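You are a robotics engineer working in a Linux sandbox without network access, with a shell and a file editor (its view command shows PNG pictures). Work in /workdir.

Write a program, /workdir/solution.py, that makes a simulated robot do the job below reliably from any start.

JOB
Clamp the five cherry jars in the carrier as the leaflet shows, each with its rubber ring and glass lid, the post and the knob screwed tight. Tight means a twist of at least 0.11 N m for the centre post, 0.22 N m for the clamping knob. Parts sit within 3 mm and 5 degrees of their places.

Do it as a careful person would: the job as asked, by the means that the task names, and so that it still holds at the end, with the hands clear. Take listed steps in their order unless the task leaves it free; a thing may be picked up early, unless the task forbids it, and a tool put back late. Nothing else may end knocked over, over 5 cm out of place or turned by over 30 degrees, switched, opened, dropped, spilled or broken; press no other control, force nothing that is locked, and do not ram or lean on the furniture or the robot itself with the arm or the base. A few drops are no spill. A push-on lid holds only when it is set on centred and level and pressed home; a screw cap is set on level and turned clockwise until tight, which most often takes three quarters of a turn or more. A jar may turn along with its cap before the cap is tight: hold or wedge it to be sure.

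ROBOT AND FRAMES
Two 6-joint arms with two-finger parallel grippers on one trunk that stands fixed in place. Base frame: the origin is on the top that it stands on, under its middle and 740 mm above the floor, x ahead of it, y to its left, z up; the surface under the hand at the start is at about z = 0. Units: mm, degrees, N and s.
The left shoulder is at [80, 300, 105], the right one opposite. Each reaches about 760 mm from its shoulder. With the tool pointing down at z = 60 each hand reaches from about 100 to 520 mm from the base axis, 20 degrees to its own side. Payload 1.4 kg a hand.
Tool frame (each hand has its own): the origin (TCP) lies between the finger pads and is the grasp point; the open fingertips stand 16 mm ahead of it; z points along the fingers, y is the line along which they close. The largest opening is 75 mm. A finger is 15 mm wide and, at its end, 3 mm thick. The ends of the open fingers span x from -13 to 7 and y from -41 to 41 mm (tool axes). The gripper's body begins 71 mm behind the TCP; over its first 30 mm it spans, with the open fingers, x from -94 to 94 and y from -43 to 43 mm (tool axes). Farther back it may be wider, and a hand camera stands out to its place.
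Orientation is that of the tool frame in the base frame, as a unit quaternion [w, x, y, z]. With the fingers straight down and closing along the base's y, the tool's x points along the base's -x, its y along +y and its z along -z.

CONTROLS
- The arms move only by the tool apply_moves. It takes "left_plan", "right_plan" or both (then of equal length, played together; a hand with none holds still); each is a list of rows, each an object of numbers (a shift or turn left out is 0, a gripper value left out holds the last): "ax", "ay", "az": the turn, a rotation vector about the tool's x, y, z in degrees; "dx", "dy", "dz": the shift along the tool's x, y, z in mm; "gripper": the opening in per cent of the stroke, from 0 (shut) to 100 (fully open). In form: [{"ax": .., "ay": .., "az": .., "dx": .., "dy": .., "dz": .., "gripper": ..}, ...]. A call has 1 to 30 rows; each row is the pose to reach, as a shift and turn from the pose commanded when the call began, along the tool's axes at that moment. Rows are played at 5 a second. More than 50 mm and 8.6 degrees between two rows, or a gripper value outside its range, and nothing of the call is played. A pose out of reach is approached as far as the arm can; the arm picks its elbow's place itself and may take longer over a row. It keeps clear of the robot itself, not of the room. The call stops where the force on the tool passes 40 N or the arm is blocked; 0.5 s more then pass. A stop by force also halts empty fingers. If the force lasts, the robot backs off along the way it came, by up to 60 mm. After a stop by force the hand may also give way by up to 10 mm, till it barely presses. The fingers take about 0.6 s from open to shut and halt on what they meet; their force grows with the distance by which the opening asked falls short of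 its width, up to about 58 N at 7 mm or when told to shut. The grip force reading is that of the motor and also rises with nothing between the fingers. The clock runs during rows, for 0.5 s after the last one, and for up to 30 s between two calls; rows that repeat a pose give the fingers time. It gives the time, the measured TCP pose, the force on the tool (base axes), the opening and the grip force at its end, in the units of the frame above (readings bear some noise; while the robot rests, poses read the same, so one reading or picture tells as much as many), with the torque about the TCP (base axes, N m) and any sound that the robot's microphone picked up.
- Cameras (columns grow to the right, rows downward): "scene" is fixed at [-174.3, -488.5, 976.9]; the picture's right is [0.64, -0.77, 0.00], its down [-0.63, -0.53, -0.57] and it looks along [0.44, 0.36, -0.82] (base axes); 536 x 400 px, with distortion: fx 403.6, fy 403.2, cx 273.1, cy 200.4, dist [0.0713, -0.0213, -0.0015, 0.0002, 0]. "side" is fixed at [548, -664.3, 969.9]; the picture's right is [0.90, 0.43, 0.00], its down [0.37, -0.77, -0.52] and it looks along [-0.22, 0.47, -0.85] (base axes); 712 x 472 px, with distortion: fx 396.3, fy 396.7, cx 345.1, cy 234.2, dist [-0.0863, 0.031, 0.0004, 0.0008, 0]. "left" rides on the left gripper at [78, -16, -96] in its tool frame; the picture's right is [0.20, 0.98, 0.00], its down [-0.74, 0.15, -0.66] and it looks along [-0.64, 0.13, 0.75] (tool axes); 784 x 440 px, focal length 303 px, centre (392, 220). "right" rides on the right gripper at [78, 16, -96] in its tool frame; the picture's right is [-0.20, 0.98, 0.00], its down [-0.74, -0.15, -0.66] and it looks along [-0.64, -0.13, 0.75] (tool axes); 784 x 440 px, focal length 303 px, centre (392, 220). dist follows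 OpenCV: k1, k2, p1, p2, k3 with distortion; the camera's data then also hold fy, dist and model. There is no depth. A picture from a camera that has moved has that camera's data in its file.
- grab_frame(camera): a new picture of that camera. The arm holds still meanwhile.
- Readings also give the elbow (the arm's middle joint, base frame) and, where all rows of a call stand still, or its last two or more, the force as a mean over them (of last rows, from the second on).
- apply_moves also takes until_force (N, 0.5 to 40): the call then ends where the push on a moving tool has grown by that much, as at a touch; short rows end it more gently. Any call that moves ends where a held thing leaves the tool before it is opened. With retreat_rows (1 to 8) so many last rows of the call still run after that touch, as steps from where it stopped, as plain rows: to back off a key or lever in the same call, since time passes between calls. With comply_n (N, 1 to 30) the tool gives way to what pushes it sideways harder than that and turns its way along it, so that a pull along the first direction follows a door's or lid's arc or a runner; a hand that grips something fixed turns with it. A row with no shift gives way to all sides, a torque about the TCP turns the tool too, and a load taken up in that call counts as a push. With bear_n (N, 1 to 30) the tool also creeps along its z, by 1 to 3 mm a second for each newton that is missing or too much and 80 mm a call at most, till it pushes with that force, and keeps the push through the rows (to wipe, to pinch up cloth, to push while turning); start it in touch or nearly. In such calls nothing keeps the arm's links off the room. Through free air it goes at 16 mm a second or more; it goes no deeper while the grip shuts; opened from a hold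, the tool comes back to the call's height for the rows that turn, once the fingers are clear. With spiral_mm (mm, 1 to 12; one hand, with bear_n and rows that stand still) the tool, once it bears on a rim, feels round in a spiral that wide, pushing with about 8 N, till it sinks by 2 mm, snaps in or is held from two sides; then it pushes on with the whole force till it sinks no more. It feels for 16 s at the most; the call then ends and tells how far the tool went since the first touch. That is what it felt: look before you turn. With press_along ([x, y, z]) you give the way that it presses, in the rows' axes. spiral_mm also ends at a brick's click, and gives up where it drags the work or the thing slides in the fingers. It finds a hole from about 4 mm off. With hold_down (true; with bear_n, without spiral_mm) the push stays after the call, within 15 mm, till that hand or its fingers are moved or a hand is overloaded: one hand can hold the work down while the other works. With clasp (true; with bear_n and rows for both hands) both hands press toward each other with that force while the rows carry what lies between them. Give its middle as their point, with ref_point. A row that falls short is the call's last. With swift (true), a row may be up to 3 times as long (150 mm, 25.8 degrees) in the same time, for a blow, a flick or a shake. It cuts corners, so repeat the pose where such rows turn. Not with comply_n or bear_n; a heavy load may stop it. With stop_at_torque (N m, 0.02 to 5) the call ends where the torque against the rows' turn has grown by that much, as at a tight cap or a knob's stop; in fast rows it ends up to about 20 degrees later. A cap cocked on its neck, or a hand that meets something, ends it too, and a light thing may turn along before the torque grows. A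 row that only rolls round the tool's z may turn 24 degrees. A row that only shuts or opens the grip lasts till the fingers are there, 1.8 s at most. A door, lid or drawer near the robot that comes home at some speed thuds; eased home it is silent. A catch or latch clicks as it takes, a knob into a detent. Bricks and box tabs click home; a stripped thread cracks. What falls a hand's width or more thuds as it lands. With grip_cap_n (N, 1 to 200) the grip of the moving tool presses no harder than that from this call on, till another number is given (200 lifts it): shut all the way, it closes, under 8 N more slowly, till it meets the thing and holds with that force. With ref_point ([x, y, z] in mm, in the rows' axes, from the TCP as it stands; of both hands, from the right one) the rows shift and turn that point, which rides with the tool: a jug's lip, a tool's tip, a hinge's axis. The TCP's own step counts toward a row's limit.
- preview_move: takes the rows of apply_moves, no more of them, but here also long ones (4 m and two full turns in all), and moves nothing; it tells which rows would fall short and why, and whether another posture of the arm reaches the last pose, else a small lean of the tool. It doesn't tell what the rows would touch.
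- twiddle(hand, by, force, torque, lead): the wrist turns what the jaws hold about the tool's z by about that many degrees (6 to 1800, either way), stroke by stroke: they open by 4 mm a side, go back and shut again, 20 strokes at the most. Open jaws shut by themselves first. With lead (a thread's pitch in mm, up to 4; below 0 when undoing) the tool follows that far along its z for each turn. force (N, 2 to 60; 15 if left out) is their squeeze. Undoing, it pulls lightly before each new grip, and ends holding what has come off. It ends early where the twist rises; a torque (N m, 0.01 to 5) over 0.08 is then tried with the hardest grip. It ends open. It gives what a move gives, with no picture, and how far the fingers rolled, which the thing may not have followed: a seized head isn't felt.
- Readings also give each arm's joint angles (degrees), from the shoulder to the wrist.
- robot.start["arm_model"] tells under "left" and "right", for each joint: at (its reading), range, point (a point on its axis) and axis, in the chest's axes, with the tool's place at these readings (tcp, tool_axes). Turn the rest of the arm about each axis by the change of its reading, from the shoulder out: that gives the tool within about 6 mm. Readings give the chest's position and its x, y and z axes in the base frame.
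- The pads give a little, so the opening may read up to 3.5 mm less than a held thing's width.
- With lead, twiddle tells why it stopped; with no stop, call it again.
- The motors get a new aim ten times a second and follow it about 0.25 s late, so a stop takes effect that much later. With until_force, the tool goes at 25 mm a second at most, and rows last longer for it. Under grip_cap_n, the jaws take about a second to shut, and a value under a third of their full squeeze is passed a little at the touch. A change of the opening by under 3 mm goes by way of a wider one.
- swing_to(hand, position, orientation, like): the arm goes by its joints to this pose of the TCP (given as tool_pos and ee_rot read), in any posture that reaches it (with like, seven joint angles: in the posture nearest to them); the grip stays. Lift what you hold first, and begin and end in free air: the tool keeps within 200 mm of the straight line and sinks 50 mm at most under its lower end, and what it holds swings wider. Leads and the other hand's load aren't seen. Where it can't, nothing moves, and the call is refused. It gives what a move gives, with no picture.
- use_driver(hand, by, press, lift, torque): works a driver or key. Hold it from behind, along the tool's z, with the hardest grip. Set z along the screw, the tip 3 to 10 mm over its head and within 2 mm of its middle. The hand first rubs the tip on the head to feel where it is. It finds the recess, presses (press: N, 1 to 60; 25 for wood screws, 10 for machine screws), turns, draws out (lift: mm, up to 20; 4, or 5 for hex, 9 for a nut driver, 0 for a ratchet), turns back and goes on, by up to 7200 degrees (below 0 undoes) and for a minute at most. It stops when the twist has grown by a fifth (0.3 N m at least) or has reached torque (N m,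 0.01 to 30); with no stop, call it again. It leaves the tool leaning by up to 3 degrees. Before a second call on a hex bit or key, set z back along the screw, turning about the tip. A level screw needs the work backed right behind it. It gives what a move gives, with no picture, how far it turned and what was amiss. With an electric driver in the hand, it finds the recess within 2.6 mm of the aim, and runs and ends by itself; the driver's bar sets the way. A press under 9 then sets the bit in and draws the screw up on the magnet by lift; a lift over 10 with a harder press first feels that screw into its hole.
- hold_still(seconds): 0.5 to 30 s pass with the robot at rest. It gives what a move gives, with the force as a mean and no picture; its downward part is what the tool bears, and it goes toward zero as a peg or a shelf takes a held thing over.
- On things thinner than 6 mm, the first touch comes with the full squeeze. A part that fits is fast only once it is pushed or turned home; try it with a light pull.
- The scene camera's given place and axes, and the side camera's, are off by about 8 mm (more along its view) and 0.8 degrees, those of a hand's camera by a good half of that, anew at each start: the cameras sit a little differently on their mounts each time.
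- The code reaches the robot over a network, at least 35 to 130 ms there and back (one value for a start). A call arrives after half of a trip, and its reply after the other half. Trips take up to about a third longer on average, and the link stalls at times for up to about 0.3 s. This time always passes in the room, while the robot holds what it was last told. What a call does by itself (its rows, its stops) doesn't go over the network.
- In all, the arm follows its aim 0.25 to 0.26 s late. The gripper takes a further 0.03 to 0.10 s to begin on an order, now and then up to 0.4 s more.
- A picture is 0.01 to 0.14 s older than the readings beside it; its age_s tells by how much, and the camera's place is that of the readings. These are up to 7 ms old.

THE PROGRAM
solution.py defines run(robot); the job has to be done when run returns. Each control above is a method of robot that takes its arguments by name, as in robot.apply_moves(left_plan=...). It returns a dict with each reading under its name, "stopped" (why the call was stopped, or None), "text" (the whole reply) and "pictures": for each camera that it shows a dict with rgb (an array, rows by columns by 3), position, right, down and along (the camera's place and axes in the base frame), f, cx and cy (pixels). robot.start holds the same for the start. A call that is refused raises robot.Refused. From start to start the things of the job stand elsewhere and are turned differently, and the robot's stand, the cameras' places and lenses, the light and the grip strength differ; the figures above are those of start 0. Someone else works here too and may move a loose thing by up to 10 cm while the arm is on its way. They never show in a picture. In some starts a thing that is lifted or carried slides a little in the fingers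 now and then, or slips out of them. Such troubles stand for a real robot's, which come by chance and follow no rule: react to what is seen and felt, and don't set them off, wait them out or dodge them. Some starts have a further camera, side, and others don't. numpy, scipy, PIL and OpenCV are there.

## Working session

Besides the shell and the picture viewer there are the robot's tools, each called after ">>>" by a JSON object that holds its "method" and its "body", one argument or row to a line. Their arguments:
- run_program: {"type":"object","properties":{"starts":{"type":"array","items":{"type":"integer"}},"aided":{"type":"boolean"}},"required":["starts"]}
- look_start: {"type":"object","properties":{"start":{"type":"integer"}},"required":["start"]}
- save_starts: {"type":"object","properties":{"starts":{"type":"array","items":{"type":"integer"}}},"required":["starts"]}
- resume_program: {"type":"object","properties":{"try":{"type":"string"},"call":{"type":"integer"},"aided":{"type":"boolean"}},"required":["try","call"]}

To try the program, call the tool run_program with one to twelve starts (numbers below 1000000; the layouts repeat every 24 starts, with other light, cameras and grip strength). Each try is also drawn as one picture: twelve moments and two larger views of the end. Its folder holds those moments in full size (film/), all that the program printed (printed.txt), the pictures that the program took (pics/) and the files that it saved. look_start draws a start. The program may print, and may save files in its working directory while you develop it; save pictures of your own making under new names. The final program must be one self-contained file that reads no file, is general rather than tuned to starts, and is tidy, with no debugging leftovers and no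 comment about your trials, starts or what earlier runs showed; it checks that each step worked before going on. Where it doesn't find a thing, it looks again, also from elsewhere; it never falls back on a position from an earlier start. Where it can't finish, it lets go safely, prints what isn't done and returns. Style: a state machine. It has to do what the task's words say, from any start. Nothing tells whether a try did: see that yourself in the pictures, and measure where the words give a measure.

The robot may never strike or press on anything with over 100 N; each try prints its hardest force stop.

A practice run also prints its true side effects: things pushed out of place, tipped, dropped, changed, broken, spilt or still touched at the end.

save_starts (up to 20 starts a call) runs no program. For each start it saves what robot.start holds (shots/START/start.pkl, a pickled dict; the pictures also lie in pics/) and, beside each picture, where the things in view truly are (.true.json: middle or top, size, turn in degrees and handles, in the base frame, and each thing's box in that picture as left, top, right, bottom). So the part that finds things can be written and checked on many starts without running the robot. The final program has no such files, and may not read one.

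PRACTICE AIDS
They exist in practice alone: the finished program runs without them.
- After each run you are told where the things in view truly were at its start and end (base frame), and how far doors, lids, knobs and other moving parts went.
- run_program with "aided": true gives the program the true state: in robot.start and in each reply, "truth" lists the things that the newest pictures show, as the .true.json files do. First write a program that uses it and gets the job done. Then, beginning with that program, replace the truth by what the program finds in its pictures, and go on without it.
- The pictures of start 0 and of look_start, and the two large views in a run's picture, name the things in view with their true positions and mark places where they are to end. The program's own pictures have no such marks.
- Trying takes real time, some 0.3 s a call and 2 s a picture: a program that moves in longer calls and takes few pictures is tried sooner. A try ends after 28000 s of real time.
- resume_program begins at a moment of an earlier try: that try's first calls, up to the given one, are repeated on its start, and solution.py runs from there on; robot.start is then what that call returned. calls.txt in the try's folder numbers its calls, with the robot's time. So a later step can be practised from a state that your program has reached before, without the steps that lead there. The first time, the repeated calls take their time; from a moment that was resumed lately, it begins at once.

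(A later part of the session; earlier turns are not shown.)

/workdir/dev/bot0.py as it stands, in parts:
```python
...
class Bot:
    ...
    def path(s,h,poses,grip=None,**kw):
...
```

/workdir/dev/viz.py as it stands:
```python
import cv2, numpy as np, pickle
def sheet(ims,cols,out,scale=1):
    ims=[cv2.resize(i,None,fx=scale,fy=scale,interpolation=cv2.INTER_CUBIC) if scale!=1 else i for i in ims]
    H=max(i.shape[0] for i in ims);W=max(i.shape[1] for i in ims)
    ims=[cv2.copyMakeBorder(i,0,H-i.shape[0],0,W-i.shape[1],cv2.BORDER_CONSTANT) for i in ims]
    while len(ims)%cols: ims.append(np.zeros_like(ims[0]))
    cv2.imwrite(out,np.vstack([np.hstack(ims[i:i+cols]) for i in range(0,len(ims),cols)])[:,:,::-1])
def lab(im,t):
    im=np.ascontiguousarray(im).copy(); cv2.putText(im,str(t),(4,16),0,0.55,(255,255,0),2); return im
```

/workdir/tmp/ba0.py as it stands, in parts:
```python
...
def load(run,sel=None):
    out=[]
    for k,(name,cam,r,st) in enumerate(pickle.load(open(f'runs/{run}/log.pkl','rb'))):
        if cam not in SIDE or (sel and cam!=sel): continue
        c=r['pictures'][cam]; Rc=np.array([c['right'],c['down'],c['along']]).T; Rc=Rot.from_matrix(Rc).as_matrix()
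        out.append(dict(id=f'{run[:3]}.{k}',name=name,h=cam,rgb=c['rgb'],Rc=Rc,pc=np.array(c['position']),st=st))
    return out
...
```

View /workdir/start0/pics/000_scene.png

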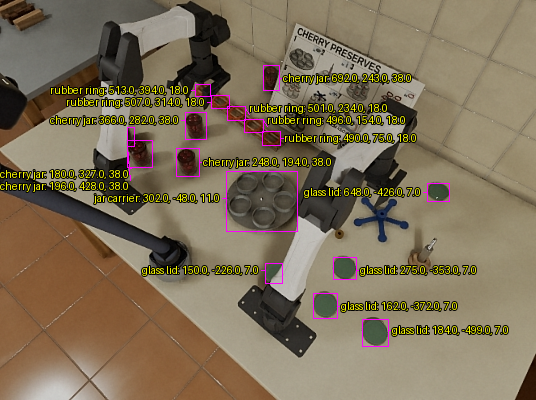

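View /workdir/start0/pics/000_side.png

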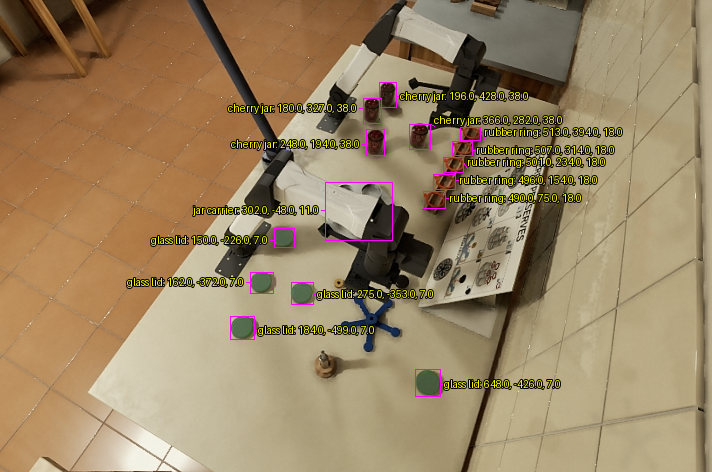

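```bash
cd /workdir; cat tmp/fing.py tmp/ba1.py tmp/ba2.py tmp/ba3.py tmp/err.py tmp/plan1.py; cat dev/base0.py; tail -30 solution.py
```

```text
exec(open('dev/kin.py').read()); exec(open('dev/geo.py').read()); exec(open('dev/vis0.py').read()); exec(open('dev/viz.py').read())
import os
from scipy.optimize import least_squares
np.set_printoptions(precision=2,suppress=True,linewidth=170)
CP=np.array([78.2,16.2,-96.5]); CR=Rot.from_rotvec([-29.501,-36.25,96.817],degrees=True).as_matrix()
# everything in the right hand's frame; left pictures are mirrored
IM=[]
for s in sorted(map(int,os.listdir('shots'))):
    d=pickle.load(open(f'shots/{s}/start.pkl','rb'))
    for h in SIDE: IM.append(((s,h),d['pictures'][h]['rgb'],75.))
for s in (0,3):
    for name,h,r,st in pickle.load(open(f'runs/007_start{s}/log.pkl','rb'))[:12]:
        IM.append(((s,h),r['pictures'][h]['rgb'],st[h+'_finger_gap']))
IM=[(k,np.ascontiguousarray(im[:,::-1] if k[1]=='left' else im),g) for k,im,g in IM]
px=lambda x,y:np.array([(x%945)/1.5+90,(y-465)/1.5+130])
def tri(a,b,sg):
    A=[];B=[]
    for uv,g in ((a,37.5),(b,0)):
        v=CR@np.r_[(uv-C)/F,1]; v/=np.linalg.norm(v); M=np.eye(3)-np.outer(v,v); A.append(M); B.append(M@(CP-[0,sg*g,0]))
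    return np.linalg.solve(sum(A),sum(B))
def ony(a,y):
    v=CR@np.r_[(a-C)/F,1]; return CP+v*(y-CP[1])/v[1]
print(tri(px(599,517),px(1400,542),1),tri(px(316,566),px(1392,542),-1))
print(tri(px(655,579),px(1421,603),1),tri(px(272,634),px(1371,606),-1))
print(tri(px(878,739),px(1544,770),1),tri(px(127,797),px(1266,795),-1))
print(tri(px(917,794),px(1556,815),1),tri(px(85,872),px(1252,855),-1))
print(tri(px(718,755),px(1409,782),1),tri(px(218,805),px(1376,783),-1))
print([ony(px(*a),-38)for a in ((335,593),(343,700),(349,790),(352,853))],[ony(px(*a),38) for a in ((592,548),(615,660),(640,770),(661,870))])
P0=np.array([[7,22,-59],[7,22.4,-50],[8,5.7,-11],[7,1.5,16],[7,0,16],[-3,0,15],[-22,1,-8],[-36,2,-29],[-44,3,-42]],float)
NS=[3,16,12,1,5,12,10,6]
def pts(P,gap):
    X=[];T=[];S=[]
    for sg in (1,-1):
        Q=(P+[0,gap/2,0])*[1,sg,1]
        for a,b,n in zip(Q,Q[1:],NS):
            f=(np.arange(n)+1)/(n+1); X.append(a+np.outer(f,b-a)); T.append(np.tile((a-b)*sg,(n,1)))
    return np.vstack(X),np.vstack(T)
def proj(X,m): return project((X-CP-m[:3])@Rot.from_rotvec(m[3:],degrees=True).as_matrix()@CR)
def normals(X,T,m):
    uv=proj(X,m); d=proj(X+.01*T,m)-uv; n=np.c_[d[:,1],-d[:,0]]; return uv,n/np.linalg.norm(n,axis=1)[:,None]
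IM=[(k,im,g,cv2.GaussianBlur(im.astype(np.float32).mean(2),(0,0),.7)) for k,im,g in IM if g>35]
keys=list(dict.fromkeys(k for k,*_ in IM)); M={k:np.zeros(6) for k in keys}
X,T=pts(P0,75); uv,n=normals(X,T,np.zeros(6))
G=np.stack(np.meshgrid(*[np.arange(-16,16.1,1.5)]*3),-1).reshape(-1,3)
UV=project(((X[None]-CP-G[:,None])@CR).reshape(-1,3)).reshape(len(G),-1,2).astype(np.float32)
for k,im,g,gr in IM:
    if g<74 or M[k].any(): continue
    L=np.log(cv2.GaussianBlur(gr,(0,0),1.5)+20)
    f=lambda o:cv2.remap(L,(UV[...,0]+o*n[:,0]).astype(np.float32),(UV[...,1]+o*n[:,1]).astype(np.float32),cv2.INTER_LINEAR)
    sc=(f(3)-f(-3)).mean(1); M[k][:3]=G[sc.argmax()]+1e-6
P=P0.copy()
for reach in (8,6,4,3,2,2):
    meas=[]
    for k,im,g,gr in IM:
        X,T=pts(P,g); uv,n=normals(X,T,M[k]); kk=np.arange(-reach-1,reach+1.01,.5)
        s=sample(gr,uv,n,kk); d=s[:,2:]-s[:,:-2]; j=np.clip(d.argmax(1),1,d.shape[1]-2); N=np.arange(len(j)); a,b,c=d[N,j-1],d[N,j],d[N,j+1]
        off=kk[1:-1][j]+.25*np.clip((a-c)/np.minimum(a-2*b+c,-1e-6),-2,2)
        meas.append((uv+off[:,None]*n,n,(b>12)*1.))
    def res(x,only=None):
        Pp=x[:P.size].reshape(-1,3); r=[]
        for (k,im,g,gr),(uv,n,w) in zip(IM,meas):
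            i=keys.index(k); r.append(((proj(pts(Pp,g)[0],x[P.size+6*i:P.size+6*i+6])-uv)*n).sum(1)*w/.3)
        m=x[P.size:].reshape(-1,6)
        return np.r_[np.concatenate(r),(m/[5,5,5,.5,.5,.5]).ravel(),(Pp-P0).ravel()/3,(Pp[4]-[7,0,16])*[3,10,3]]
    from scipy.sparse import lil_matrix
    x0=np.r_[P.ravel(),np.concatenate([M[k] for k in keys])]; r=res(x0); sp=lil_matrix((len(r),len(x0)),dtype=int); m=len(X)
    sp[:len(IM)*m,:P.size]=1; sp[-P.size-3:,:P.size]=1
    for a,(k,*_) in enumerate(IM): i=keys.index(k); sp[a*m:a*m+m,P.size+6*i:P.size+6*i+6]=1
    for a in range(6*len(keys)): sp[len(IM)*m+a,P.size+a]=1
    from scipy.optimize._numdiff import approx_derivative
    x=x0
    for it in range(3):
        r=res(x); J=approx_derivative(res,x,sparsity=sp,method='2-point',abs_step=1e-4).tocsr(); w=np.ones(len(r)); w[:len(IM)*m]=1/(1+(r[:len(IM)*m]*.3/(reach/3))**2)**2
        Jw=J.multiply(w[:,None]).tocsr(); x=x-np.linalg.solve((J.T@Jw).toarray(),Jw.T@r)
    P=x[:P.size].reshape(-1,3)
    for i,k in enumerate(keys): M[k]=x[P.size+6*i:P.size+6*i+6]
    r=res(x)[:len(IM)*m].reshape(len(IM),-1)*.3
    print(reach,np.median(np.abs(r)),np.percentile(np.abs(r),90))
print(P.round(2).tolist()); A=np.array([M[k] for k in keys]); print(A.mean(0),A.std(0),(A[:,:3]@CR).std(0),np.abs(A).max(0)); print(M[0,'left'],M[0,'right']); print(np.median(r,0)); print(np.sort(np.median(np.abs(r),1))[-8:])
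pickle.dump((P,M),open('tmp/fing.pkl','wb'))
exec(open('/workdir/tmp/ba0.py').read()); exec(open('dev/vis0.py').read())
from scipy.optimize import least_squares
MASK={}
for h in SIDE:
    m=np.percentile([ (v['rgb'].astype(float)/np.percentile(v['rgb'],90)).max(2) for v in V if v['h']==h],75,axis=0)<.55
    MASK[h]=cv2.dilate(cv2.morphologyEx(m.astype(np.uint8),cv2.MORPH_CLOSE,np.ones((7,7))),np.ones((9,9)))>0
th=json.load(open('shots/0/pics/000_scene.true.json'))['things']
OB=[]
for t in th:
    k=t['name'].split()[1]; p=np.array(t['centre'][:2]+[t['foot_top_z'][0]]); y=t['yaw']
    if k=='ring': p[:2]-=polar(4.5,y)
    OB.append(dict(kind=k,p=p,yaw=y,p0=p.copy()))
for k,x,y in (('star',488,-330),('washer',368,-268),('knob',512,-212),('stand',428,-482),('post',428,-482)): OB.append(dict(kind=k,p=np.array([x,y,0.]),yaw=0.,p0=None))
for v in V:
    v['f']=cv2.GaussianBlur(v['rgb'].astype(np.float32),(0,0),.7); v['uvl']=chroma(v['rgb']); v['R']=v['Rc'].copy(); v['p']=v['pc'].copy()
def rel(v,o): return v['R'].T@Rz(o['yaw']),v['R'].T@(o['p']-v['p'])
def draw(v,S,scale=1):
    im=cv2.resize(v['rgb'],None,fx=scale,fy=scale,interpolation=cv2.INTER_CUBIC)
    for o in OB:
        i,uv,n,sil=outline(S[o['kind']],*rel(v,o),MASK[v['h']])
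        for (x,y),s in zip(uv,sil): cv2.circle(im,(int(round((x+.5)*scale-.5)),int(round((y+.5)*scale-.5))),0 if scale<2 else 1,(0,255,255) if s else (255,0,255),-1)
    return lab(im,v['id'])
if __name__=='__main__':
    S=shapes(DIM)
    sheet([draw(V[i],S) for i in (4,6,11,13,33,34)],2,'tmp/a.png')
__name__='x'
exec(open('/workdir/tmp/ba1.py').read())
CAM={'left':(np.array([78.2,-16.2,-96.5]),Rot.from_rotvec([-34.352,-27.964,74.695],degrees=True).as_matrix()),'right':(np.array([78.2,16.2,-96.5]),Rot.from_rotvec([-29.501,-36.25,96.817],degrees=True).as_matrix())}
for v in V:
    h=v['h']; R=v['Rc']@CAM[h][1].T; v['q']=ik(h,v['pc']-R@CAM[h][0],R)
    v['qs']=joints_of(h,v['st'][h+'_joint angles'])
def campose(h,q,th):
    p,R=fk(h,q+th[:6]); return R@Rot.from_rotvec(th[9:12],degrees=True).as_matrix()@CAM[h][1],p+R@(CAM[h][0]+th[6:9])
HZ=dict(ring=1.5,jar=35,lid=6.5,star=6,washer=6,knob=14,stand=12)
blobs=[]
for v in V:
    if v['name']=='leaf': continue
    for kind in ('lid','jar','ring','washer','knob','star'):
        s=likeness(kind,*v['uvl'])
        if kind=='jar': s=s*(cv2.dilate(likeness('ring',*v['uvl'])*(v['uvl'][2]>-.9),np.ones((3,3)))<.9)
        if kind=='knob': s=s*(np.abs(v['uvl'][0])<.2)*(np.abs(v['uvl'][1])<.3)
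        if kind=='washer': s=s*(v['uvl'][0]<.3)
        m=cv2.morphologyEx((s>.5).astype(np.uint8),cv2.MORPH_CLOSE,np.ones((3,3)))
        n,lb,st,ce=cv2.connectedComponentsWithStats(m)
        for j in range(1,n):
            x,y,w,hh,a=st[j]
            if a<60 or x<2 or y<2 or x+w>782 or y+hh>438 or MASK[v['h']][lb==j].any(): continue
            blobs.append((v,kind,np.array([x+w/2-.5,y+hh/2-.5]),max(w,hh)))
SZ=dict(ring=60,jar=75,lid=57,star=145,washer=25,knob=38)
free=[o for o in OB if o['p0'] is None][:3]
TH={h:np.zeros(12) for h in SIDE}
for gate in (60,40,25,15,10):
    pairs=[]
    for v,kind,uv,sz in blobs:
        R,p=campose(v['h'],v['q'],TH[v['h']]); best=None
        for o in OB:
            if o['kind']!=kind: continue
            X=R.T@(o['p']+[0,0,HZ[kind]]-p)
            if X[2]<60 or not .7<sz/(SZ[kind]*F/X[2])<1.5: continue
            d=np.linalg.norm(project(X[None])[0]-uv)
            if d<gate*(2 if kind=='star' else 1) and (best is None or d<best[0]): best=(d,o)
        if best: pairs.append((v,best[1],uv))
    def res(x):
        T={'left':x[:12],'right':x[12:24]}
        for k,o in enumerate(free): o['p'][:2]=x[24+2*k:26+2*k]
        cp={id(v):campose(v['h'],v['q'],T[v['h']]) for v in V}
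        r=[(project((cp[id(v)][0].T@(o['p']+[0,0,HZ[o['kind']]]-cp[id(v)][1]))[None])[0]-uv)/(8 if o['kind']=='star' else 2) for v,o,uv in pairs]
        sg=np.array([3]*6+[4]*3+[1]*3)
        return np.r_[np.concatenate(r),x[:12]/sg,x[12:24]/sg]
    x=least_squares(res,np.r_[TH['left'],TH['right'],np.concatenate([o['p'][:2] for o in free])],loss='soft_l1',max_nfev=15).x; r=res(x)
    TH={'left':x[:12],'right':x[12:24]}
    print(gate,len(pairs),np.median(np.abs(r))*2,x)
for v in V: v['R'],v['p']=campose(v['h'],v['q'],TH[v['h']])
print(np.array([v['q']-v['qs'] for v in V]).std(0))
pickle.dump(([ (v['R'],v['p'],v['q']) for v in V],OB),open('tmp/ba2.pkl','wb'))
S=shapes(DIM)
OB[0]['yaw']+=90
sheet([draw(V[i],S) for i in (4,11,20,33)],2,'tmp/a.png')
__name__='x'
exec(open('/workdir/tmp/ba1.py').read())
a,OB=pickle.load(open('tmp/ba2.pkl','rb'))
for v,(R,p,q) in zip(V,a): v['R'],v['p'],v['q']=R,p,q; v['R0'],v['p0']=R.copy(),p.copy()
V=[v for v in V if v['name']!='leaf']
OB[0]['yaw']+=90
for o in OB[-2:]: o['p'][:2]=[422,-490]
OB[-5]['p'][:2]=[468,-342]
D=dict(DIM); KEYS=[k for k in D if k not in('az0','jz0','bb','wb','hb')]
D0=dict(D)
def measure(reach,S):
    M=[]
    for vi,v in enumerate(V):
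        rels=[rel(v,o) for o in OB]
        for oi,o in enumerate(OB):
            R,t=rels[oi]
            if t[2]<30 or t[2]>800: continue
            oth=[(S[b['kind']],)+rels[j] for j,b in enumerate(OB) if j!=oi and np.linalg.norm(rels[j][1])<np.linalg.norm(t)+60 and (rels[j][1]@t)/np.linalg.norm(t)/np.linalg.norm(rels[j][1])>.85]
            i,uv,n,sil=outline(S[o['kind']],R,t,MASK[v['h']],oth)
            if len(i)<10: continue
            if o['kind'] in('carrier','post') and t[2]>330: continue
            d,ok=find_edges(v,o['kind'],uv,n,sil,max(2,min(reach,reach*200/t[2])))
            if ok.sum()<8: continue
            M.append((vi,oi,i[ok],(uv+d[:,None]*n)[ok],n[ok]))
    return M
def step(M,dims,c):
    S=shapes(D); nv=len(V)*6; no=len(OB)*3; N=nv+no+len(KEYS)
    H=np.zeros((N,N)); g=np.zeros(N); Sd={k:shapes({**D,k:D[k]+.01}) for k in KEYS} if dims else {}
    stats={}
    for vi,oi,i,uv,n in M:
        v,o=V[vi],OB[oi]; R,t=rel(v,o); oo=-R.T@t
        X=all_edges(S[o['kind']],oo)[0][i]; Xc=X@R.T+t; P=project(Xc)
        r=((P-uv)*n).sum(1); G=np.c_[n*F,-((P-C)*n).sum(1)]/Xc[:,2:]
        Gw=G@v['R'].T; Xw=Xc@v['R'].T
        J=[-Gw,-np.cross(Xw,Gw)*np.pi/180,Gw[:,:2],np.cross(X@Rz(o['yaw']).T,Gw)[:,2:]*np.pi/180]; idx=list(range(vi*6,vi*6+6))+list(range(nv+oi*3,nv+oi*3+3))
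        for j,k in enumerate(KEYS):
            if not dims or k[0] not in dict(carrier='cs',jar='j',lid='l',ring='r',star='hap',washer='w',knob='k',stand='b',post='xt')[o['kind']]: continue
            dX=(all_edges(Sd[k][o['kind']],oo)[0][i]-X)/.01
            J.append(((dX@R.T)*G).sum(1)[:,None]); idx.append(nv+no+j)
        J=np.hstack(J); w=1/(1+(r/c)**2)**2*min(1,200/t[2])*(.3 if o['kind'] in('jar','stand') else 1)
        H[np.ix_(idx,idx)]+=J.T@(J*w[:,None]); g[idx]+=J.T@(w*r); stats.setdefault(o['kind'],[]).append(np.abs(r))
    pr=np.r_[np.concatenate([np.r_[v['p']-v['p0'],Rot.from_matrix(v['R']@v['R0'].T).as_rotvec(degrees=True)] for v in V]),np.concatenate([np.r_[o['p'][:2]-(o['p0'][:2] if o['p0'] is not None else o['p'][:2]),0] for o in OB]),[D[k]-D0[k] for k in KEYS]]
    W=np.r_[np.tile([1/8**2]*3+[1/2**2]*3,len(V)),np.concatenate([[30 if o['p0'] is not None else .01]*2+[.01] for o in OB]),[1e4 if k in('cR','ch','hh','lh2') else .1 for k in KEYS]]
    x=-np.linalg.solve(H+np.diag(W),g+W*pr); cov=np.linalg.inv(H+np.diag(W))
    for vi,v in enumerate(V):
        v['p']=v['p']+x[vi*6:vi*6+3]; v['R']=Rot.from_rotvec(x[vi*6+3:vi*6+6],degrees=True).as_matrix()@v['R']; v['cov']=cov[vi*6:vi*6+6,vi*6:vi*6+6]
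    for oi,o in enumerate(OB): o['p'][:2]+=x[nv+oi*3:nv+oi*3+2]; o['yaw']+=x[nv+oi*3+2]
    if dims:
        for j,k in enumerate(KEYS): D[k]+=x[nv+no+j]
    return {k:round(float(np.median(np.concatenate(s))),2) for k,s in stats.items()}
for it,reach in enumerate([20,20,16,14,12,10,8,8,6,6,5,4,4,3,3,3,3]):
    M=measure(reach,shapes(D))
    for k in range(2): st=step(M,it>3,max(reach*.6,1.5))
    print(reach,st)
print({k:round(float(v),2) for k,v in D.items()})
for o in OB: print(o['kind'],o['p'],round(o['yaw'],1),None if o['p0'] is None else (o['p']-o['p0'])[:2],end='|')
pickle.dump(([{k:v[k] for k in('R','p','q','cov','h','id','Rc','pc','st')} for v in V],OB,D),open('tmp/ba3.pkl','wb'))
S=shapes(D)
sheet([draw(V[i],S)[:300,150:630] for i in (0,2,4,8,11,14,15,19,22,25,29,30)],4,'tmp/a.png')
exec(open('dev/kin.py').read()); import pickle
np.set_printoptions(precision=1,suppress=True,linewidth=170)
CP=np.array([78.2,16.2,-96.5]); CR=Rot.from_rotvec([-29.501,-36.25,96.817],degrees=True).as_matrix()
PF,MM=pickle.load(open('tmp/fing.pkl','rb'))
def mount(s,h):
    m=MM[s,h]; p=CP+m[:3]; R=Rot.from_rotvec(m[3:],degrees=True).as_matrix()@CR
    if h=='left': My=np.diag([1,-1,1.]); p=My@p; R=My@R@np.diag([-1,1,1.])
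    return p,R
def grav(h,q):
    P,A,p,R=chain(h,q)
    ms=[(1.4,(P[1]+P[2])/2,1),(1.0,(P[2]+P[3])/2,2),(.45,(P[3]+P[4])/2,3),(.35,P[4]+R@[0,0,20],4),(.7,P[4]+R@[5,0,80],5)]
    return np.array([sum(m*A[j]@np.cross((c-P[j])/1000,[0,0,-9.81]) for m,c,k in ms if k>=j) for j in range(6)])
if __name__=='__main__':
  V,OB,D=pickle.load(open('tmp/ba3.pkl','rb'))
  for v in V:
    h=v['h']; cp,cr=mount(0,h); R=v['R']@cr.T; p=v['p']-R@cp; q=ik(h,p,R)
    p0,R0=fk(h,v['q']); Z=Rz(-q[0])
    print(v['id'],v['q'].round(0),q-v['q'],grav(h,v['q'])[1:5],'tcp',Z@(p-p0),p-p0,Rot.from_matrix(Z@R@R0.T@Z.T).as_rotvec(degrees=True))
exec(open('dev/kin.py').read()); exec(open('dev/bot0.py').read())
import json
np.set_printoptions(precision=1,suppress=True,linewidth=150)
th=json.load(open('shots/0/pics/000_scene.true.json'))['things']
obs=[(t['centre'][0],t['centre'][1],max(t['size'][:2])/2,t['foot_top_z'][1]) for t in th]+[(428,-485,35,160),(491,-333,80,26),(372,-271,15,12),(525,-225,20,30),(-80,0,60,900),(60,300,70,200),(60,-300,70,200)]
HP=np.array([[x,y,z] for x,y,z in [(0,40,16),(0,-40,16),(0,0,16),(-20,55,-25),(-20,-55,-25),(-40,80,-60),(-40,-80,-60),(0,80,-60),(0,-80,-60),(-94,50,-71),(-94,-50,-71),(0,0,-71),(94,20,-80),(94,-20,-80),(40,0,-80),(-94,0,-71),(-44,0,-166),(-100,0,-240)]],float)
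def clear(h,q):
    p,R=fk(h,q); X=HP@R.T+p
    c=X[:,2].min()
    for x,y,r,z in obs:
        if z==200 and y*SIDE[h]>0: z=110
        c=min(c,np.maximum(np.hypot(X[:,0]-x,X[:,1]-y)-r,X[:,2]-z).min())
    n=np.array([-0.92,0.03,0.38]); dl=np.maximum((X-[566,-37,0])@n,np.abs(X[:,1]+37)-220)
    return min(c,dl.min())
def pathok(h,a,b): return min(clear(h,a+(b-a)*t) for t in np.linspace(0,1,25))>22
rng=np.random.default_rng(0)
def views(h,name,target,ds,els,n,px=(392,120),azs=(-180,180)):
    c=[]
    for i in range(4000):
        d=rng.uniform(*ds); az=rng.uniform(*azs); el=rng.uniform(*els); roll=rng.choice([rng.uniform(-180,180),0])
        q=ik(h,*view_pose(h,target,d,az,el,roll,px))
        if margin(q)>4 and abs(q[4])<60 and clear(h,q)>24 and fk(h,q)[0][1]*SIDE[h]>-120: c.append((d,az,el,q))
    out=[]
    if not c: print('none',name); return out
    c.sort(key=lambda v:v[0]); c=c[:max(n*8,len(c)//3)]
    def dv(v): return np.array([np.cos(np.radians(v[2]))*np.cos(np.radians(v[1])),np.cos(np.radians(v[2]))*np.sin(np.radians(v[1])),np.sin(np.radians(v[2]))])
    sel=[c[0]]
    while len(sel)<n: sel.append(max(c,key=lambda v:min(np.linalg.norm(dv(v)-dv(u)) for u in sel)))
    print(name,[np.round(v[:3]) for v in sel])
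    return [(name,v[3]) for v in sel]
plan={'left':[],'right':[]}
R=plan['right']
R+=views('right','leaf',[622,-140,140],(130,220),(10,35),1,azs=(170,190))
R+=views('right','leaf',[655,-140,220],(130,220),(0,35),1,azs=(170,190))
R+=views('right','leaf',[622,60,140],(130,280),(10,35),1,azs=(175,215))
R+=views('right','leaf',[655,60,220],(130,280),(0,35),1,azs=(175,215))
R+=views('right','carrier',[302,-48,10],(130,260),(25,90),4,px=(392,150))
R+=views('right','knob',[525,-225,12],(100,220),(15,90),3)
R+=views('right','star',[491,-333,12],(130,240),(15,90),4,px=(392,140))
R+=views('right','washer',[372,-271,5],(100,220),(15,90),3)
R+=views('right','post',[428,-485,80],(130,260),(5,70),4,px=(392,150))
R+=views('right','lid',[275,-353,7],(100,220),(10,90),3)
L=plan['left']
out={}
for h in plan:
    q=np.array([0,24.7,75,80,0,0.]); seq=[]
    home=np.array([0,0,60,60,0,0.])
    for name,t in plan[h]+[(None,np.array([SIDE[h]*40.,0,60,70,0,0]))]:
        if not pathok(h,q,t):
            up=lambda v: np.array([v[0],0,50,60,v[4],v[5]])
            best=None
            for i in range(600):
                a=q+rng.normal(0,1,6)*[10,15,15,15,15,20]-[0,8,8,0,0,0]; b=t+rng.normal(0,1,6)*[10,15,15,15,15,20]-[0,8,8,0,0,0]
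                if margin(a)>4 and margin(b)>4 and pathok(h,q,a) and pathok(h,b,t) and pathok(h,a,b): best=(a,b); break
            if best is None: print('skip',name); continue
            seq+=[(None,np.round(v,1).tolist()) for v in best]
        seq.append((name,np.round(t,1).tolist())); q=t
    out[h]=seq
open('solution.py','w').write(open('dev/kin.py').read()+open('dev/bot0.py').read()+f'''
PLAN={out!r}
def run(robot):
    b=Bot(robot)
    for h in PLAN:
        for name,q in PLAN[h]:
            b.joint(h,np.array(q),hold=3 if name else 0)
            if name: b.snap(h,name)
    b.save()
''')
import numpy as np, cv2, pickle, time
from scipy.spatial.transform import Rotation as Rot
def qR(q): return Rot.from_quat([q[1],q[2],q[3],q[0]]).as_matrix()
def Rq(R):
    q=Rot.from_matrix(R).as_quat(); return [float(q[3]),float(q[0]),float(q[1]),float(q[2])]
DOWN=np.diag([-1.,1,-1])
def Rz(a): return Rot.from_euler('z',a,degrees=True).as_matrix()
def Ry(a): return Rot.from_euler('y',a,degrees=True).as_matrix()
def Rx(a): return Rot.from_euler('x',a,degrees=True).as_matrix()
class Bot:
    def __init__(s,robot):
        s.r=robot; s.st=robot.start; s.log=[]; s.n=0
    def pose(s,h): return np.array(s.st[h+'_tool_pos'],float), qR(s.st[h+'_ee_rot'])
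    def rows(s,h,p,R,grip=None,step=35,astep=7,hold=0):
        p0,R0=s.pose(h)
        d=R0.T@(np.array(p)-p0); rv=Rot.from_matrix(R0.T@R).as_rotvec(degrees=True)
        n=int(max(1,np.ceil(np.linalg.norm(d)/step),np.ceil(np.linalg.norm(rv)/astep)))
        out=[]
        for i in list(range(1,n+1))+[n]*hold:
            f=i/n
            r=dict(dx=d[0]*f,dy=d[1]*f,dz=d[2]*f,ax=rv[0]*f,ay=rv[1]*f,az=rv[2]*f)
            r={k:float(v) for k,v in r.items()}
            if grip is not None: r['gripper']=grip
            out.append(r)
        return out
    def go(s,h,p,R,grip=None,step=35,astep=7,hold=0,**kw):
        rows=s.rows(h,p,R,grip,step,astep,hold)
        s.do(h,rows,**kw)
        p1,R1=s.pose(h)
        print('go',h,np.round(p,1),'->',p1,'ang err',np.round(Rot.from_matrix(R1@R.T).as_rotvec(degrees=True),1),'stop',s.st['stopped'],'t',s.st['time'])
    def do(s,h,rows,**kw):
        s.st=s.r.apply_moves(**{h+'_plan':rows},**kw)
        return s.st
    def snap(s,cam,name=None):
        r=s.r.grab_frame(camera=cam)
        s.log.append((name,cam,r,{k:v for k,v in s.st.items() if k!='pictures'}))
        return r
    def save(s):
        pickle.dump(s.log,open('log.pkl','wb'))
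    Rv=np.array([r,np.cross(a,r),a]).T@Rz(roll)
    v=np.array([px[0]-392,px[1]-220,303.2]); v/=np.linalg.norm(v)
    Rc=Rv@Rot.align_vectors([[0,0,1]],[v])[0].as_matrix()
    R=Rc@camR(h).T
    return np.array(target,float)-a*d-R@CAMP[h],R
def grip(b,h,g): b.path(h,[b.cmd[h]]*5,grip=g)
def run(robot):
    b=Bot(robot)
    for h in SIDE:
        b.joint(h,np.array([0,10,70,70,0,0.]))
        b.joint(h,np.array([SIDE[h]*70,0,90,85,0,0.]))
        for g in (100,75,50,25,0,100):
            grip(b,h,g); b.snap(h,f'open{g}')
        b.joint(h,np.array([0,0,70,70,0,0.]))
    if robot.start['truth'][0]['centre'][0]==302:
        b.joint('right',np.array([0,-20,90,-10,0,0.]))
        b.joint('left',np.array([-45,0,80,50,0,0.]))
        p,R=b.pose('left'); t=p-R[:,2]*50
        best=None
        for az in range(-130,-30,5):
          for roll in range(-180,180,15):
            for el in (0,10,20):
                q=ik('right',*view_pose('right',t,290,az,el,roll,(392,140)))
                if margin(q)>5 and (best is None or abs(az+100)+el+abs(q[5])/10<best[0]): best=(abs(az+100)+el+abs(q[5])/10,q)
        b.joint('right',best[1])
        for r in (0,45,90,-45,-90):
            b.joint('left',np.array([-45,0,80,50,0,r]),hold=3); b.snap('right',f'roll{r}')
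        grip(b,'left',0); b.snap('right','shut')
        b.joint('left',np.array([-45,0,80,50,0,90.]),hold=3); b.snap('right','shut')
    b.save()
```

```bash
cd /workdir; python - <<'E'
import pickle,sys
sys.path.insert(0,'dev')
from viz import *
L=pickle.load(open('runs/005_start0/log.pkl','rb'))
print(len(L),[l[0] for l in L])
sheet([lab(l[2]['pictures'][l[1]]['rgb'],l[0]) for l in L[:12]],3,'tmp/a.png',0.8)
E
```

```text
25 ['leaf', 'leaf', 'leaf', 'leaf', 'carrier', 'carrier', 'carrier', 'carrier', 'knob', 'knob', 'knob', 'star', 'star', 'star', 'star', 'washer', 'washer', 'washer', 'post', 'post', 'post', 'post', 'lid', 'lid', 'lid']
```

View /workdir/tmp/a.png

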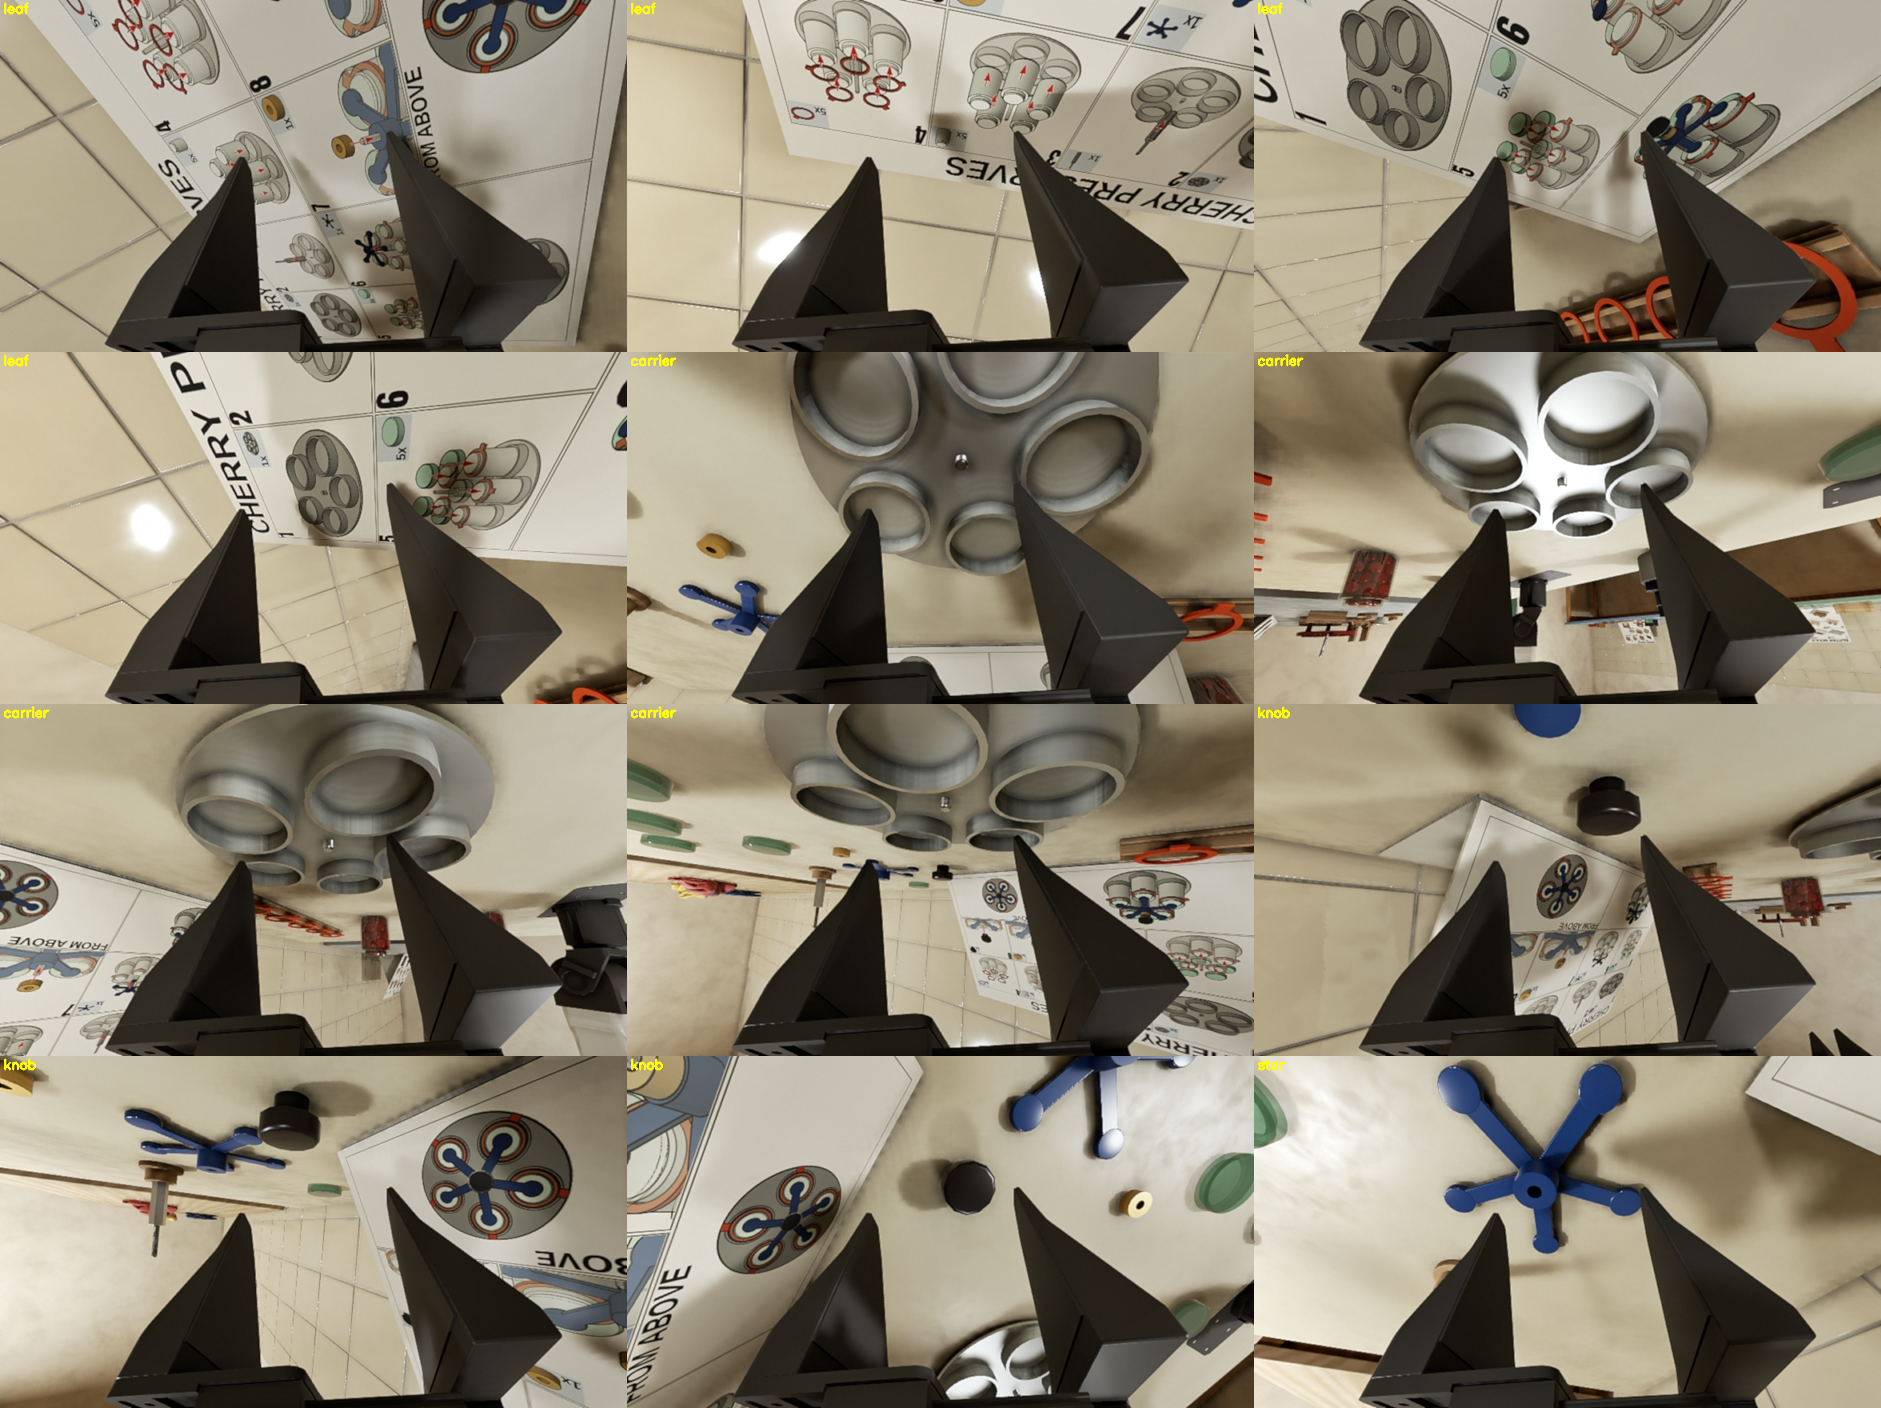

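```bash
cd /workdir; python - <<'E'
import pickle,sys
sys.path.insert(0,'dev')
from viz import *
L=pickle.load(open('runs/005_start0/log.pkl','rb'))
ims=[lab(l[2]['pictures'][l[1]]['rgb'][0:290,220:560],l[0]) for l in L[15:25]]
L=pickle.load(open('runs/004_start0/log.pkl','rb'))
print([l[0] for l in L])
ims+=[lab(l[2]['pictures'][l[1]]['rgb'][0:290,220:560],l[0]) for l in L if l[1]=='left'][:10]
sheet(ims,5,'tmp/a.png',1.15)
E
cat tmp/ba0.py; python tmp/err.py
```

```text
['leaf', 'leaf', 'leaf', 'leaf', 'leaf', 'leaf', 'carrier', 'carrier', 'carrier', 'carrier', 'knob', 'knob', 'knob', 'star', 'star', 'star', 'star', 'washer', 'washer', 'washer', 'post', 'post', 'post', 'post', 'lid', 'lid', 'lid', 'jar', 'jar', 'jar', 'jar', 'ring', 'ring', 'ring', 'ring', 'carrier', 'carrier']
exec(open('dev/kin.py').read()); exec(open('dev/bot0.py').read()); exec(open('dev/geo.py').read()); exec(open('dev/viz.py').read())
import json
np.set_printoptions(precision=2,suppress=True,linewidth=150)
def load(run,sel=None):
    out=[]
    for k,(name,cam,r,st) in enumerate(pickle.load(open(f'runs/{run}/log.pkl','rb'))):
        if cam not in SIDE or (sel and cam!=sel): continue
        c=r['pictures'][cam]; Rc=np.array([c['right'],c['down'],c['along']]).T; Rc=Rot.from_matrix(Rc).as_matrix()
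        out.append(dict(id=f'{run[:3]}.{k}',name=name,h=cam,rgb=c['rgb'],Rc=Rc,pc=np.array(c['position']),st=st))
    return out
V=load('005_start0')+load('004_start0','left')
005.4 [41. 25. 88. 67. -0. 43.] [-0.6  3.5 -4.4  4.8  1.9 -3.4] [ 8.4  4.9 -0.   0. ] tcp [ -2.7 -11.1  -1.5] [  5.1 -10.2  -1.5] [-1.8  3.9  2.9]
005.5 [  33.   18.   94.   72.  -26. -113.] [ 2.4  0.5 -0.7  1.3  3.4  1.3] [ 7.3  4.8 -0.1  0.2] tcp [-4.3  4.  -1.6] [-5.8  0.9 -1.6] [-3.4  1.7  1.5]
005.6 [ 43. -12. 132.  28.  -9. -25.] [ 0.5  4.7 -5.7  6.4  1.9 -0.4] [3.8 5.6 0.8 0.1] tcp [ 1.  -3.2 -0.1] [ 3.  -1.6 -0.1] [-1.8  5.4 -0.1]
005.7 [ 66.  27.  85.  80.  35. 100.] [-1.4  2.4 -2.4  3.   2.5 -3.8] [ 8.4  4.6 -0.3 -0.3] tcp [ -5.6 -15.3   0.4] [ 11.4 -11.7   0.4] [-1.8  5.2  2.1]
005.8 [ -0.  21.  98.  33. -31. -55.] [ 0.8  3.6 -4.4  4.9  0.9 -2.2] [8.4 5.5 0.7 0.3] tcp [ 1.7  2.8 -9.5] [ 1.7  2.9 -9.5] [-1.6  3.   2.1]
005.9 [27. 45. 58. 77. 47. 79.] [-0.2  4.5 -7.4  5.9  1.3 -3. ] [10.8  4.9 -0.  -0.4] tcp [-0.3 -4.9  0.6] [ 2.  -4.5  0.6] [-1.2  5.3  1.9]
005.10 [  24.   47.   55.   83.   19. -108.] [-0.2  5.1 -8.9  6.9  0.5 -3.1] [10.9  4.8 -0.1 -0.2] tcp [ 4.1 -1.6 -0.5] [ 4.4  0.2 -0.5] [-0.1  4.1  2.8]
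005.11 [-9. 42. 59. 77.  2. 55.] [ 1.5  3.2 -4.8  4.4  1.4 -1.3] [10.5  5.   0.   0. ] tcp [-3.1  6.6 -2.5] [-2.2  7.  -2.5] [-1.4  2.9  2.8]
005.12 [-10.  14. 103.  38. -18. -46.] [ 1.2  2.9 -2.6  3.   1.  -1.1] [7.4 5.4 0.6 0.2] tcp [-1.   5.2 -9. ] [-0.1  5.2 -9. ] [-1.3  3.   1.8]
005.13 [  -5.   35.   67.   79.  -10. -111.] [ 0.8  4.4 -6.6  5.9  0.7 -1.8] [ 9.7  4.9 -0.   0.1] tcp [ 1.2  4.3 -2.7] [ 1.5  4.2 -2.7] [-0.6  3.4  2.6]
005.14 [  3.   3. 121.  19.  13.   6.] [ 0.5  3.  -2.   2.4  0.8 -1.7] [ 5.9  5.6  0.9 -0.1] tcp [ -0.7  -0.2 -10.5] [ -0.7  -0.3 -10.5] [-1.6  3.7  1.3]
005.15 [ 16.  -7. 134.  22.  26.  26.] [-0.1  3.6 -2.5  2.5  0.7 -2.3] [ 4.3  5.3  0.7 -0.2] tcp [-1.  -4.  -7.2] [ 0.1 -4.1 -7.2] [-1.6  4.7  1.4]
005.16 [  -8.   11.  111.   63.  -37. -111.] [ 1.1  3.2 -3.3  3.1  0.8 -1.2] [ 6.2  4.6 -0.1  0.3] tcp [ 1.7  4.  -3.1] [ 2.2  3.8 -3.1] [-0.7  2.3  2.2]
005.17 [  1.   9. 105.  69.   6. 111.] [ 1.2  3.5 -3.5  3.7  1.  -1.6] [ 6.1  4.8 -0.1 -0. ] tcp [-1.3  4.1 -2.5] [-1.4  4.1 -2.5] [-0.8  3.8  2.9]
005.18 [ -8. -14. 134.  12.  33.  16.] [ 4.1  2.8 -0.7  2.1  5.4  1.2] [ 3.8  5.8  1.1 -0.2] tcp [-2.4 10.8 -9.7] [-1.6 10.9 -9.7] [-2.9  3.6 -0.5]
005.19 [ -51.   21.   82.   77.  -45. -102.] [ 1.9  2.  -1.4  2.3  0.2  0. ] [7.9 5.  0.  0.4] tcp [-5.3 12.1 -6.4] [ 5.7 11.9 -6.4] [-0.1  2.9  1.9]
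005.20 [  2.  21.  84.  76.  49. 112.] [ 0.8  5.7 -7.7  6.8  0.2 -1.6] [ 7.9  4.9 -0.  -0.4] tcp [ 6.8  5.4 -2.1] [ 6.5  5.8 -2.1] [-0.   6.   1.9]
005.21 [-31.  -3. 104.  50. -10. -28.] [ 2.5  2.4 -1.6  3.1  1.8 -0. ] [5.3 5.7 0.7 0.1] tcp [-4.5  9.6 -8.6] [ 0.7 10.6 -8.6] [-1.6  4.   1.7]
005.22 [-14.  -9. 128.  57.  15.  65.] [ 6.   4.  -1.8  3.1  4.9  4.4] [ 3.6  4.9  0.1 -0.1] tcp [-2.3 10.2 -5.6] [-0.8 10.4 -5.6] [-4.5  4.2  1.7]
005.23 [ -41.  -11.  134.   63.  -43. -111.] [ 3.7  1.8 -0.2 -0.6 -0.2  1.9] [ 2.9  4.5 -0.1  0.4] tcp [-4.3 13.  -4.9] [ 4.5 12.9 -4.9] [0.1 2.3 2.2]
005.24 [   5.    1.  118.   75.    4. -110.] [ 0.5  3.5 -3.1  2.8  0.6 -2.1] [ 4.5  4.4 -0.4 -0.1] tcp [4.5 0.9 0.1] [4.4 1.3 0.1] [-0.   3.4  2.7]
004.27 [-8.  8. 97. 70.  5. 53.] [ 0.1  3.1 -3.1  3.5 -0.6  0.5] [ 6.3  5.1  0.1 -0. ] tcp [-0.3  2.4 -1.3] [ 0.   2.4 -1.3] [ 0.7  3.5 -0.5]
004.28 [-29.   9. 100.  78. -41. -90.] [ 1.   2.7 -2.6  2.4 -0.7  1.6] [ 6.1  4.7 -0.2  0.4] tcp [0.  6.8 0.2] [3.2 6.  0.2] [ 0.5  3.5 -0.3]
004.29 [   1.    7.   96.   81.   -4. -112.] [-0.5  2.8 -2.9  3.2 -0.5  0.2] [ 5.8  4.9 -0.1  0. ] tcp [-0.6 -1.2 -1.6] [-0.6 -1.2 -1.6] [ 0.4  3.1 -0.7]
004.30 [ -9. -24. 128.  43. -10. -15.] [-0.1  2.6 -0.5  0.9 -0.6  0.6] [2.4 5.7 0.8 0.1] tcp [-1.5  1.5 -9.2] [-1.3  1.8 -9.2] [ 0.8  3.2 -0.3]
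004.31 [  2.  41.  66.  79.  41. 109.] [-0.2  3.9 -6.4  5.4 -0.6  0.2] [10.3  4.8 -0.1 -0.4] tcp [ 1.6  0.4 -2. ] [ 1.6  0.5 -2. ] [ 0.6  2.9 -0.4]
004.32 [-30.  40.  73.  72. -56. -85.] [ 0.5  3.1 -4.6  4.  -0.6  1.7] [10.1  4.8 -0.1  0.5] tcp [ 0.7  5.  -0.2] [ 3.1  4.  -0.2] [ 0.5  3.9 -0.5]
004.33 [   3.   33.   78.   70.   10. -110.] [-0.3  3.1 -4.7  4.6 -0.7  0.3] [ 9.4  4.9 -0.  -0.1] tcp [-0.4 -0.2 -2.6] [-0.4 -0.2 -2.6] [ 0.7  3.1 -0.6]
004.34 [-11.  21.  93.  38.  -6.   0.] [ 0.2  3.1 -3.9  4.4 -0.6  0.8] [8.5 5.5 0.7 0.1] tcp [-1.3  3.6 -5.7] [-0.6  3.8 -5.7] [ 0.9  3.7 -0.3]
004.35 [ -50.   33.   75.   72.   -2. -101.] [ 1.3  2.6 -3.4  4.4 -0.9  2. ] [ 9.4  4.9 -0.  -0. ] tcp [-5.8 11.7 -3.8] [ 5.1 12.1 -3.8] [ 0.8  3.7 -0.7]
004.36 [-39.  24.  89.  62.  37.  95.] [ 0.8  3.1 -4.2  5.7 -1.4  2. ] [ 8.4  5.   0.1 -0.3] tcp [-2.4  9.7 -3.9] [ 4.1  9.1 -3.9] [ 1.5  3.4 -0.7]
```

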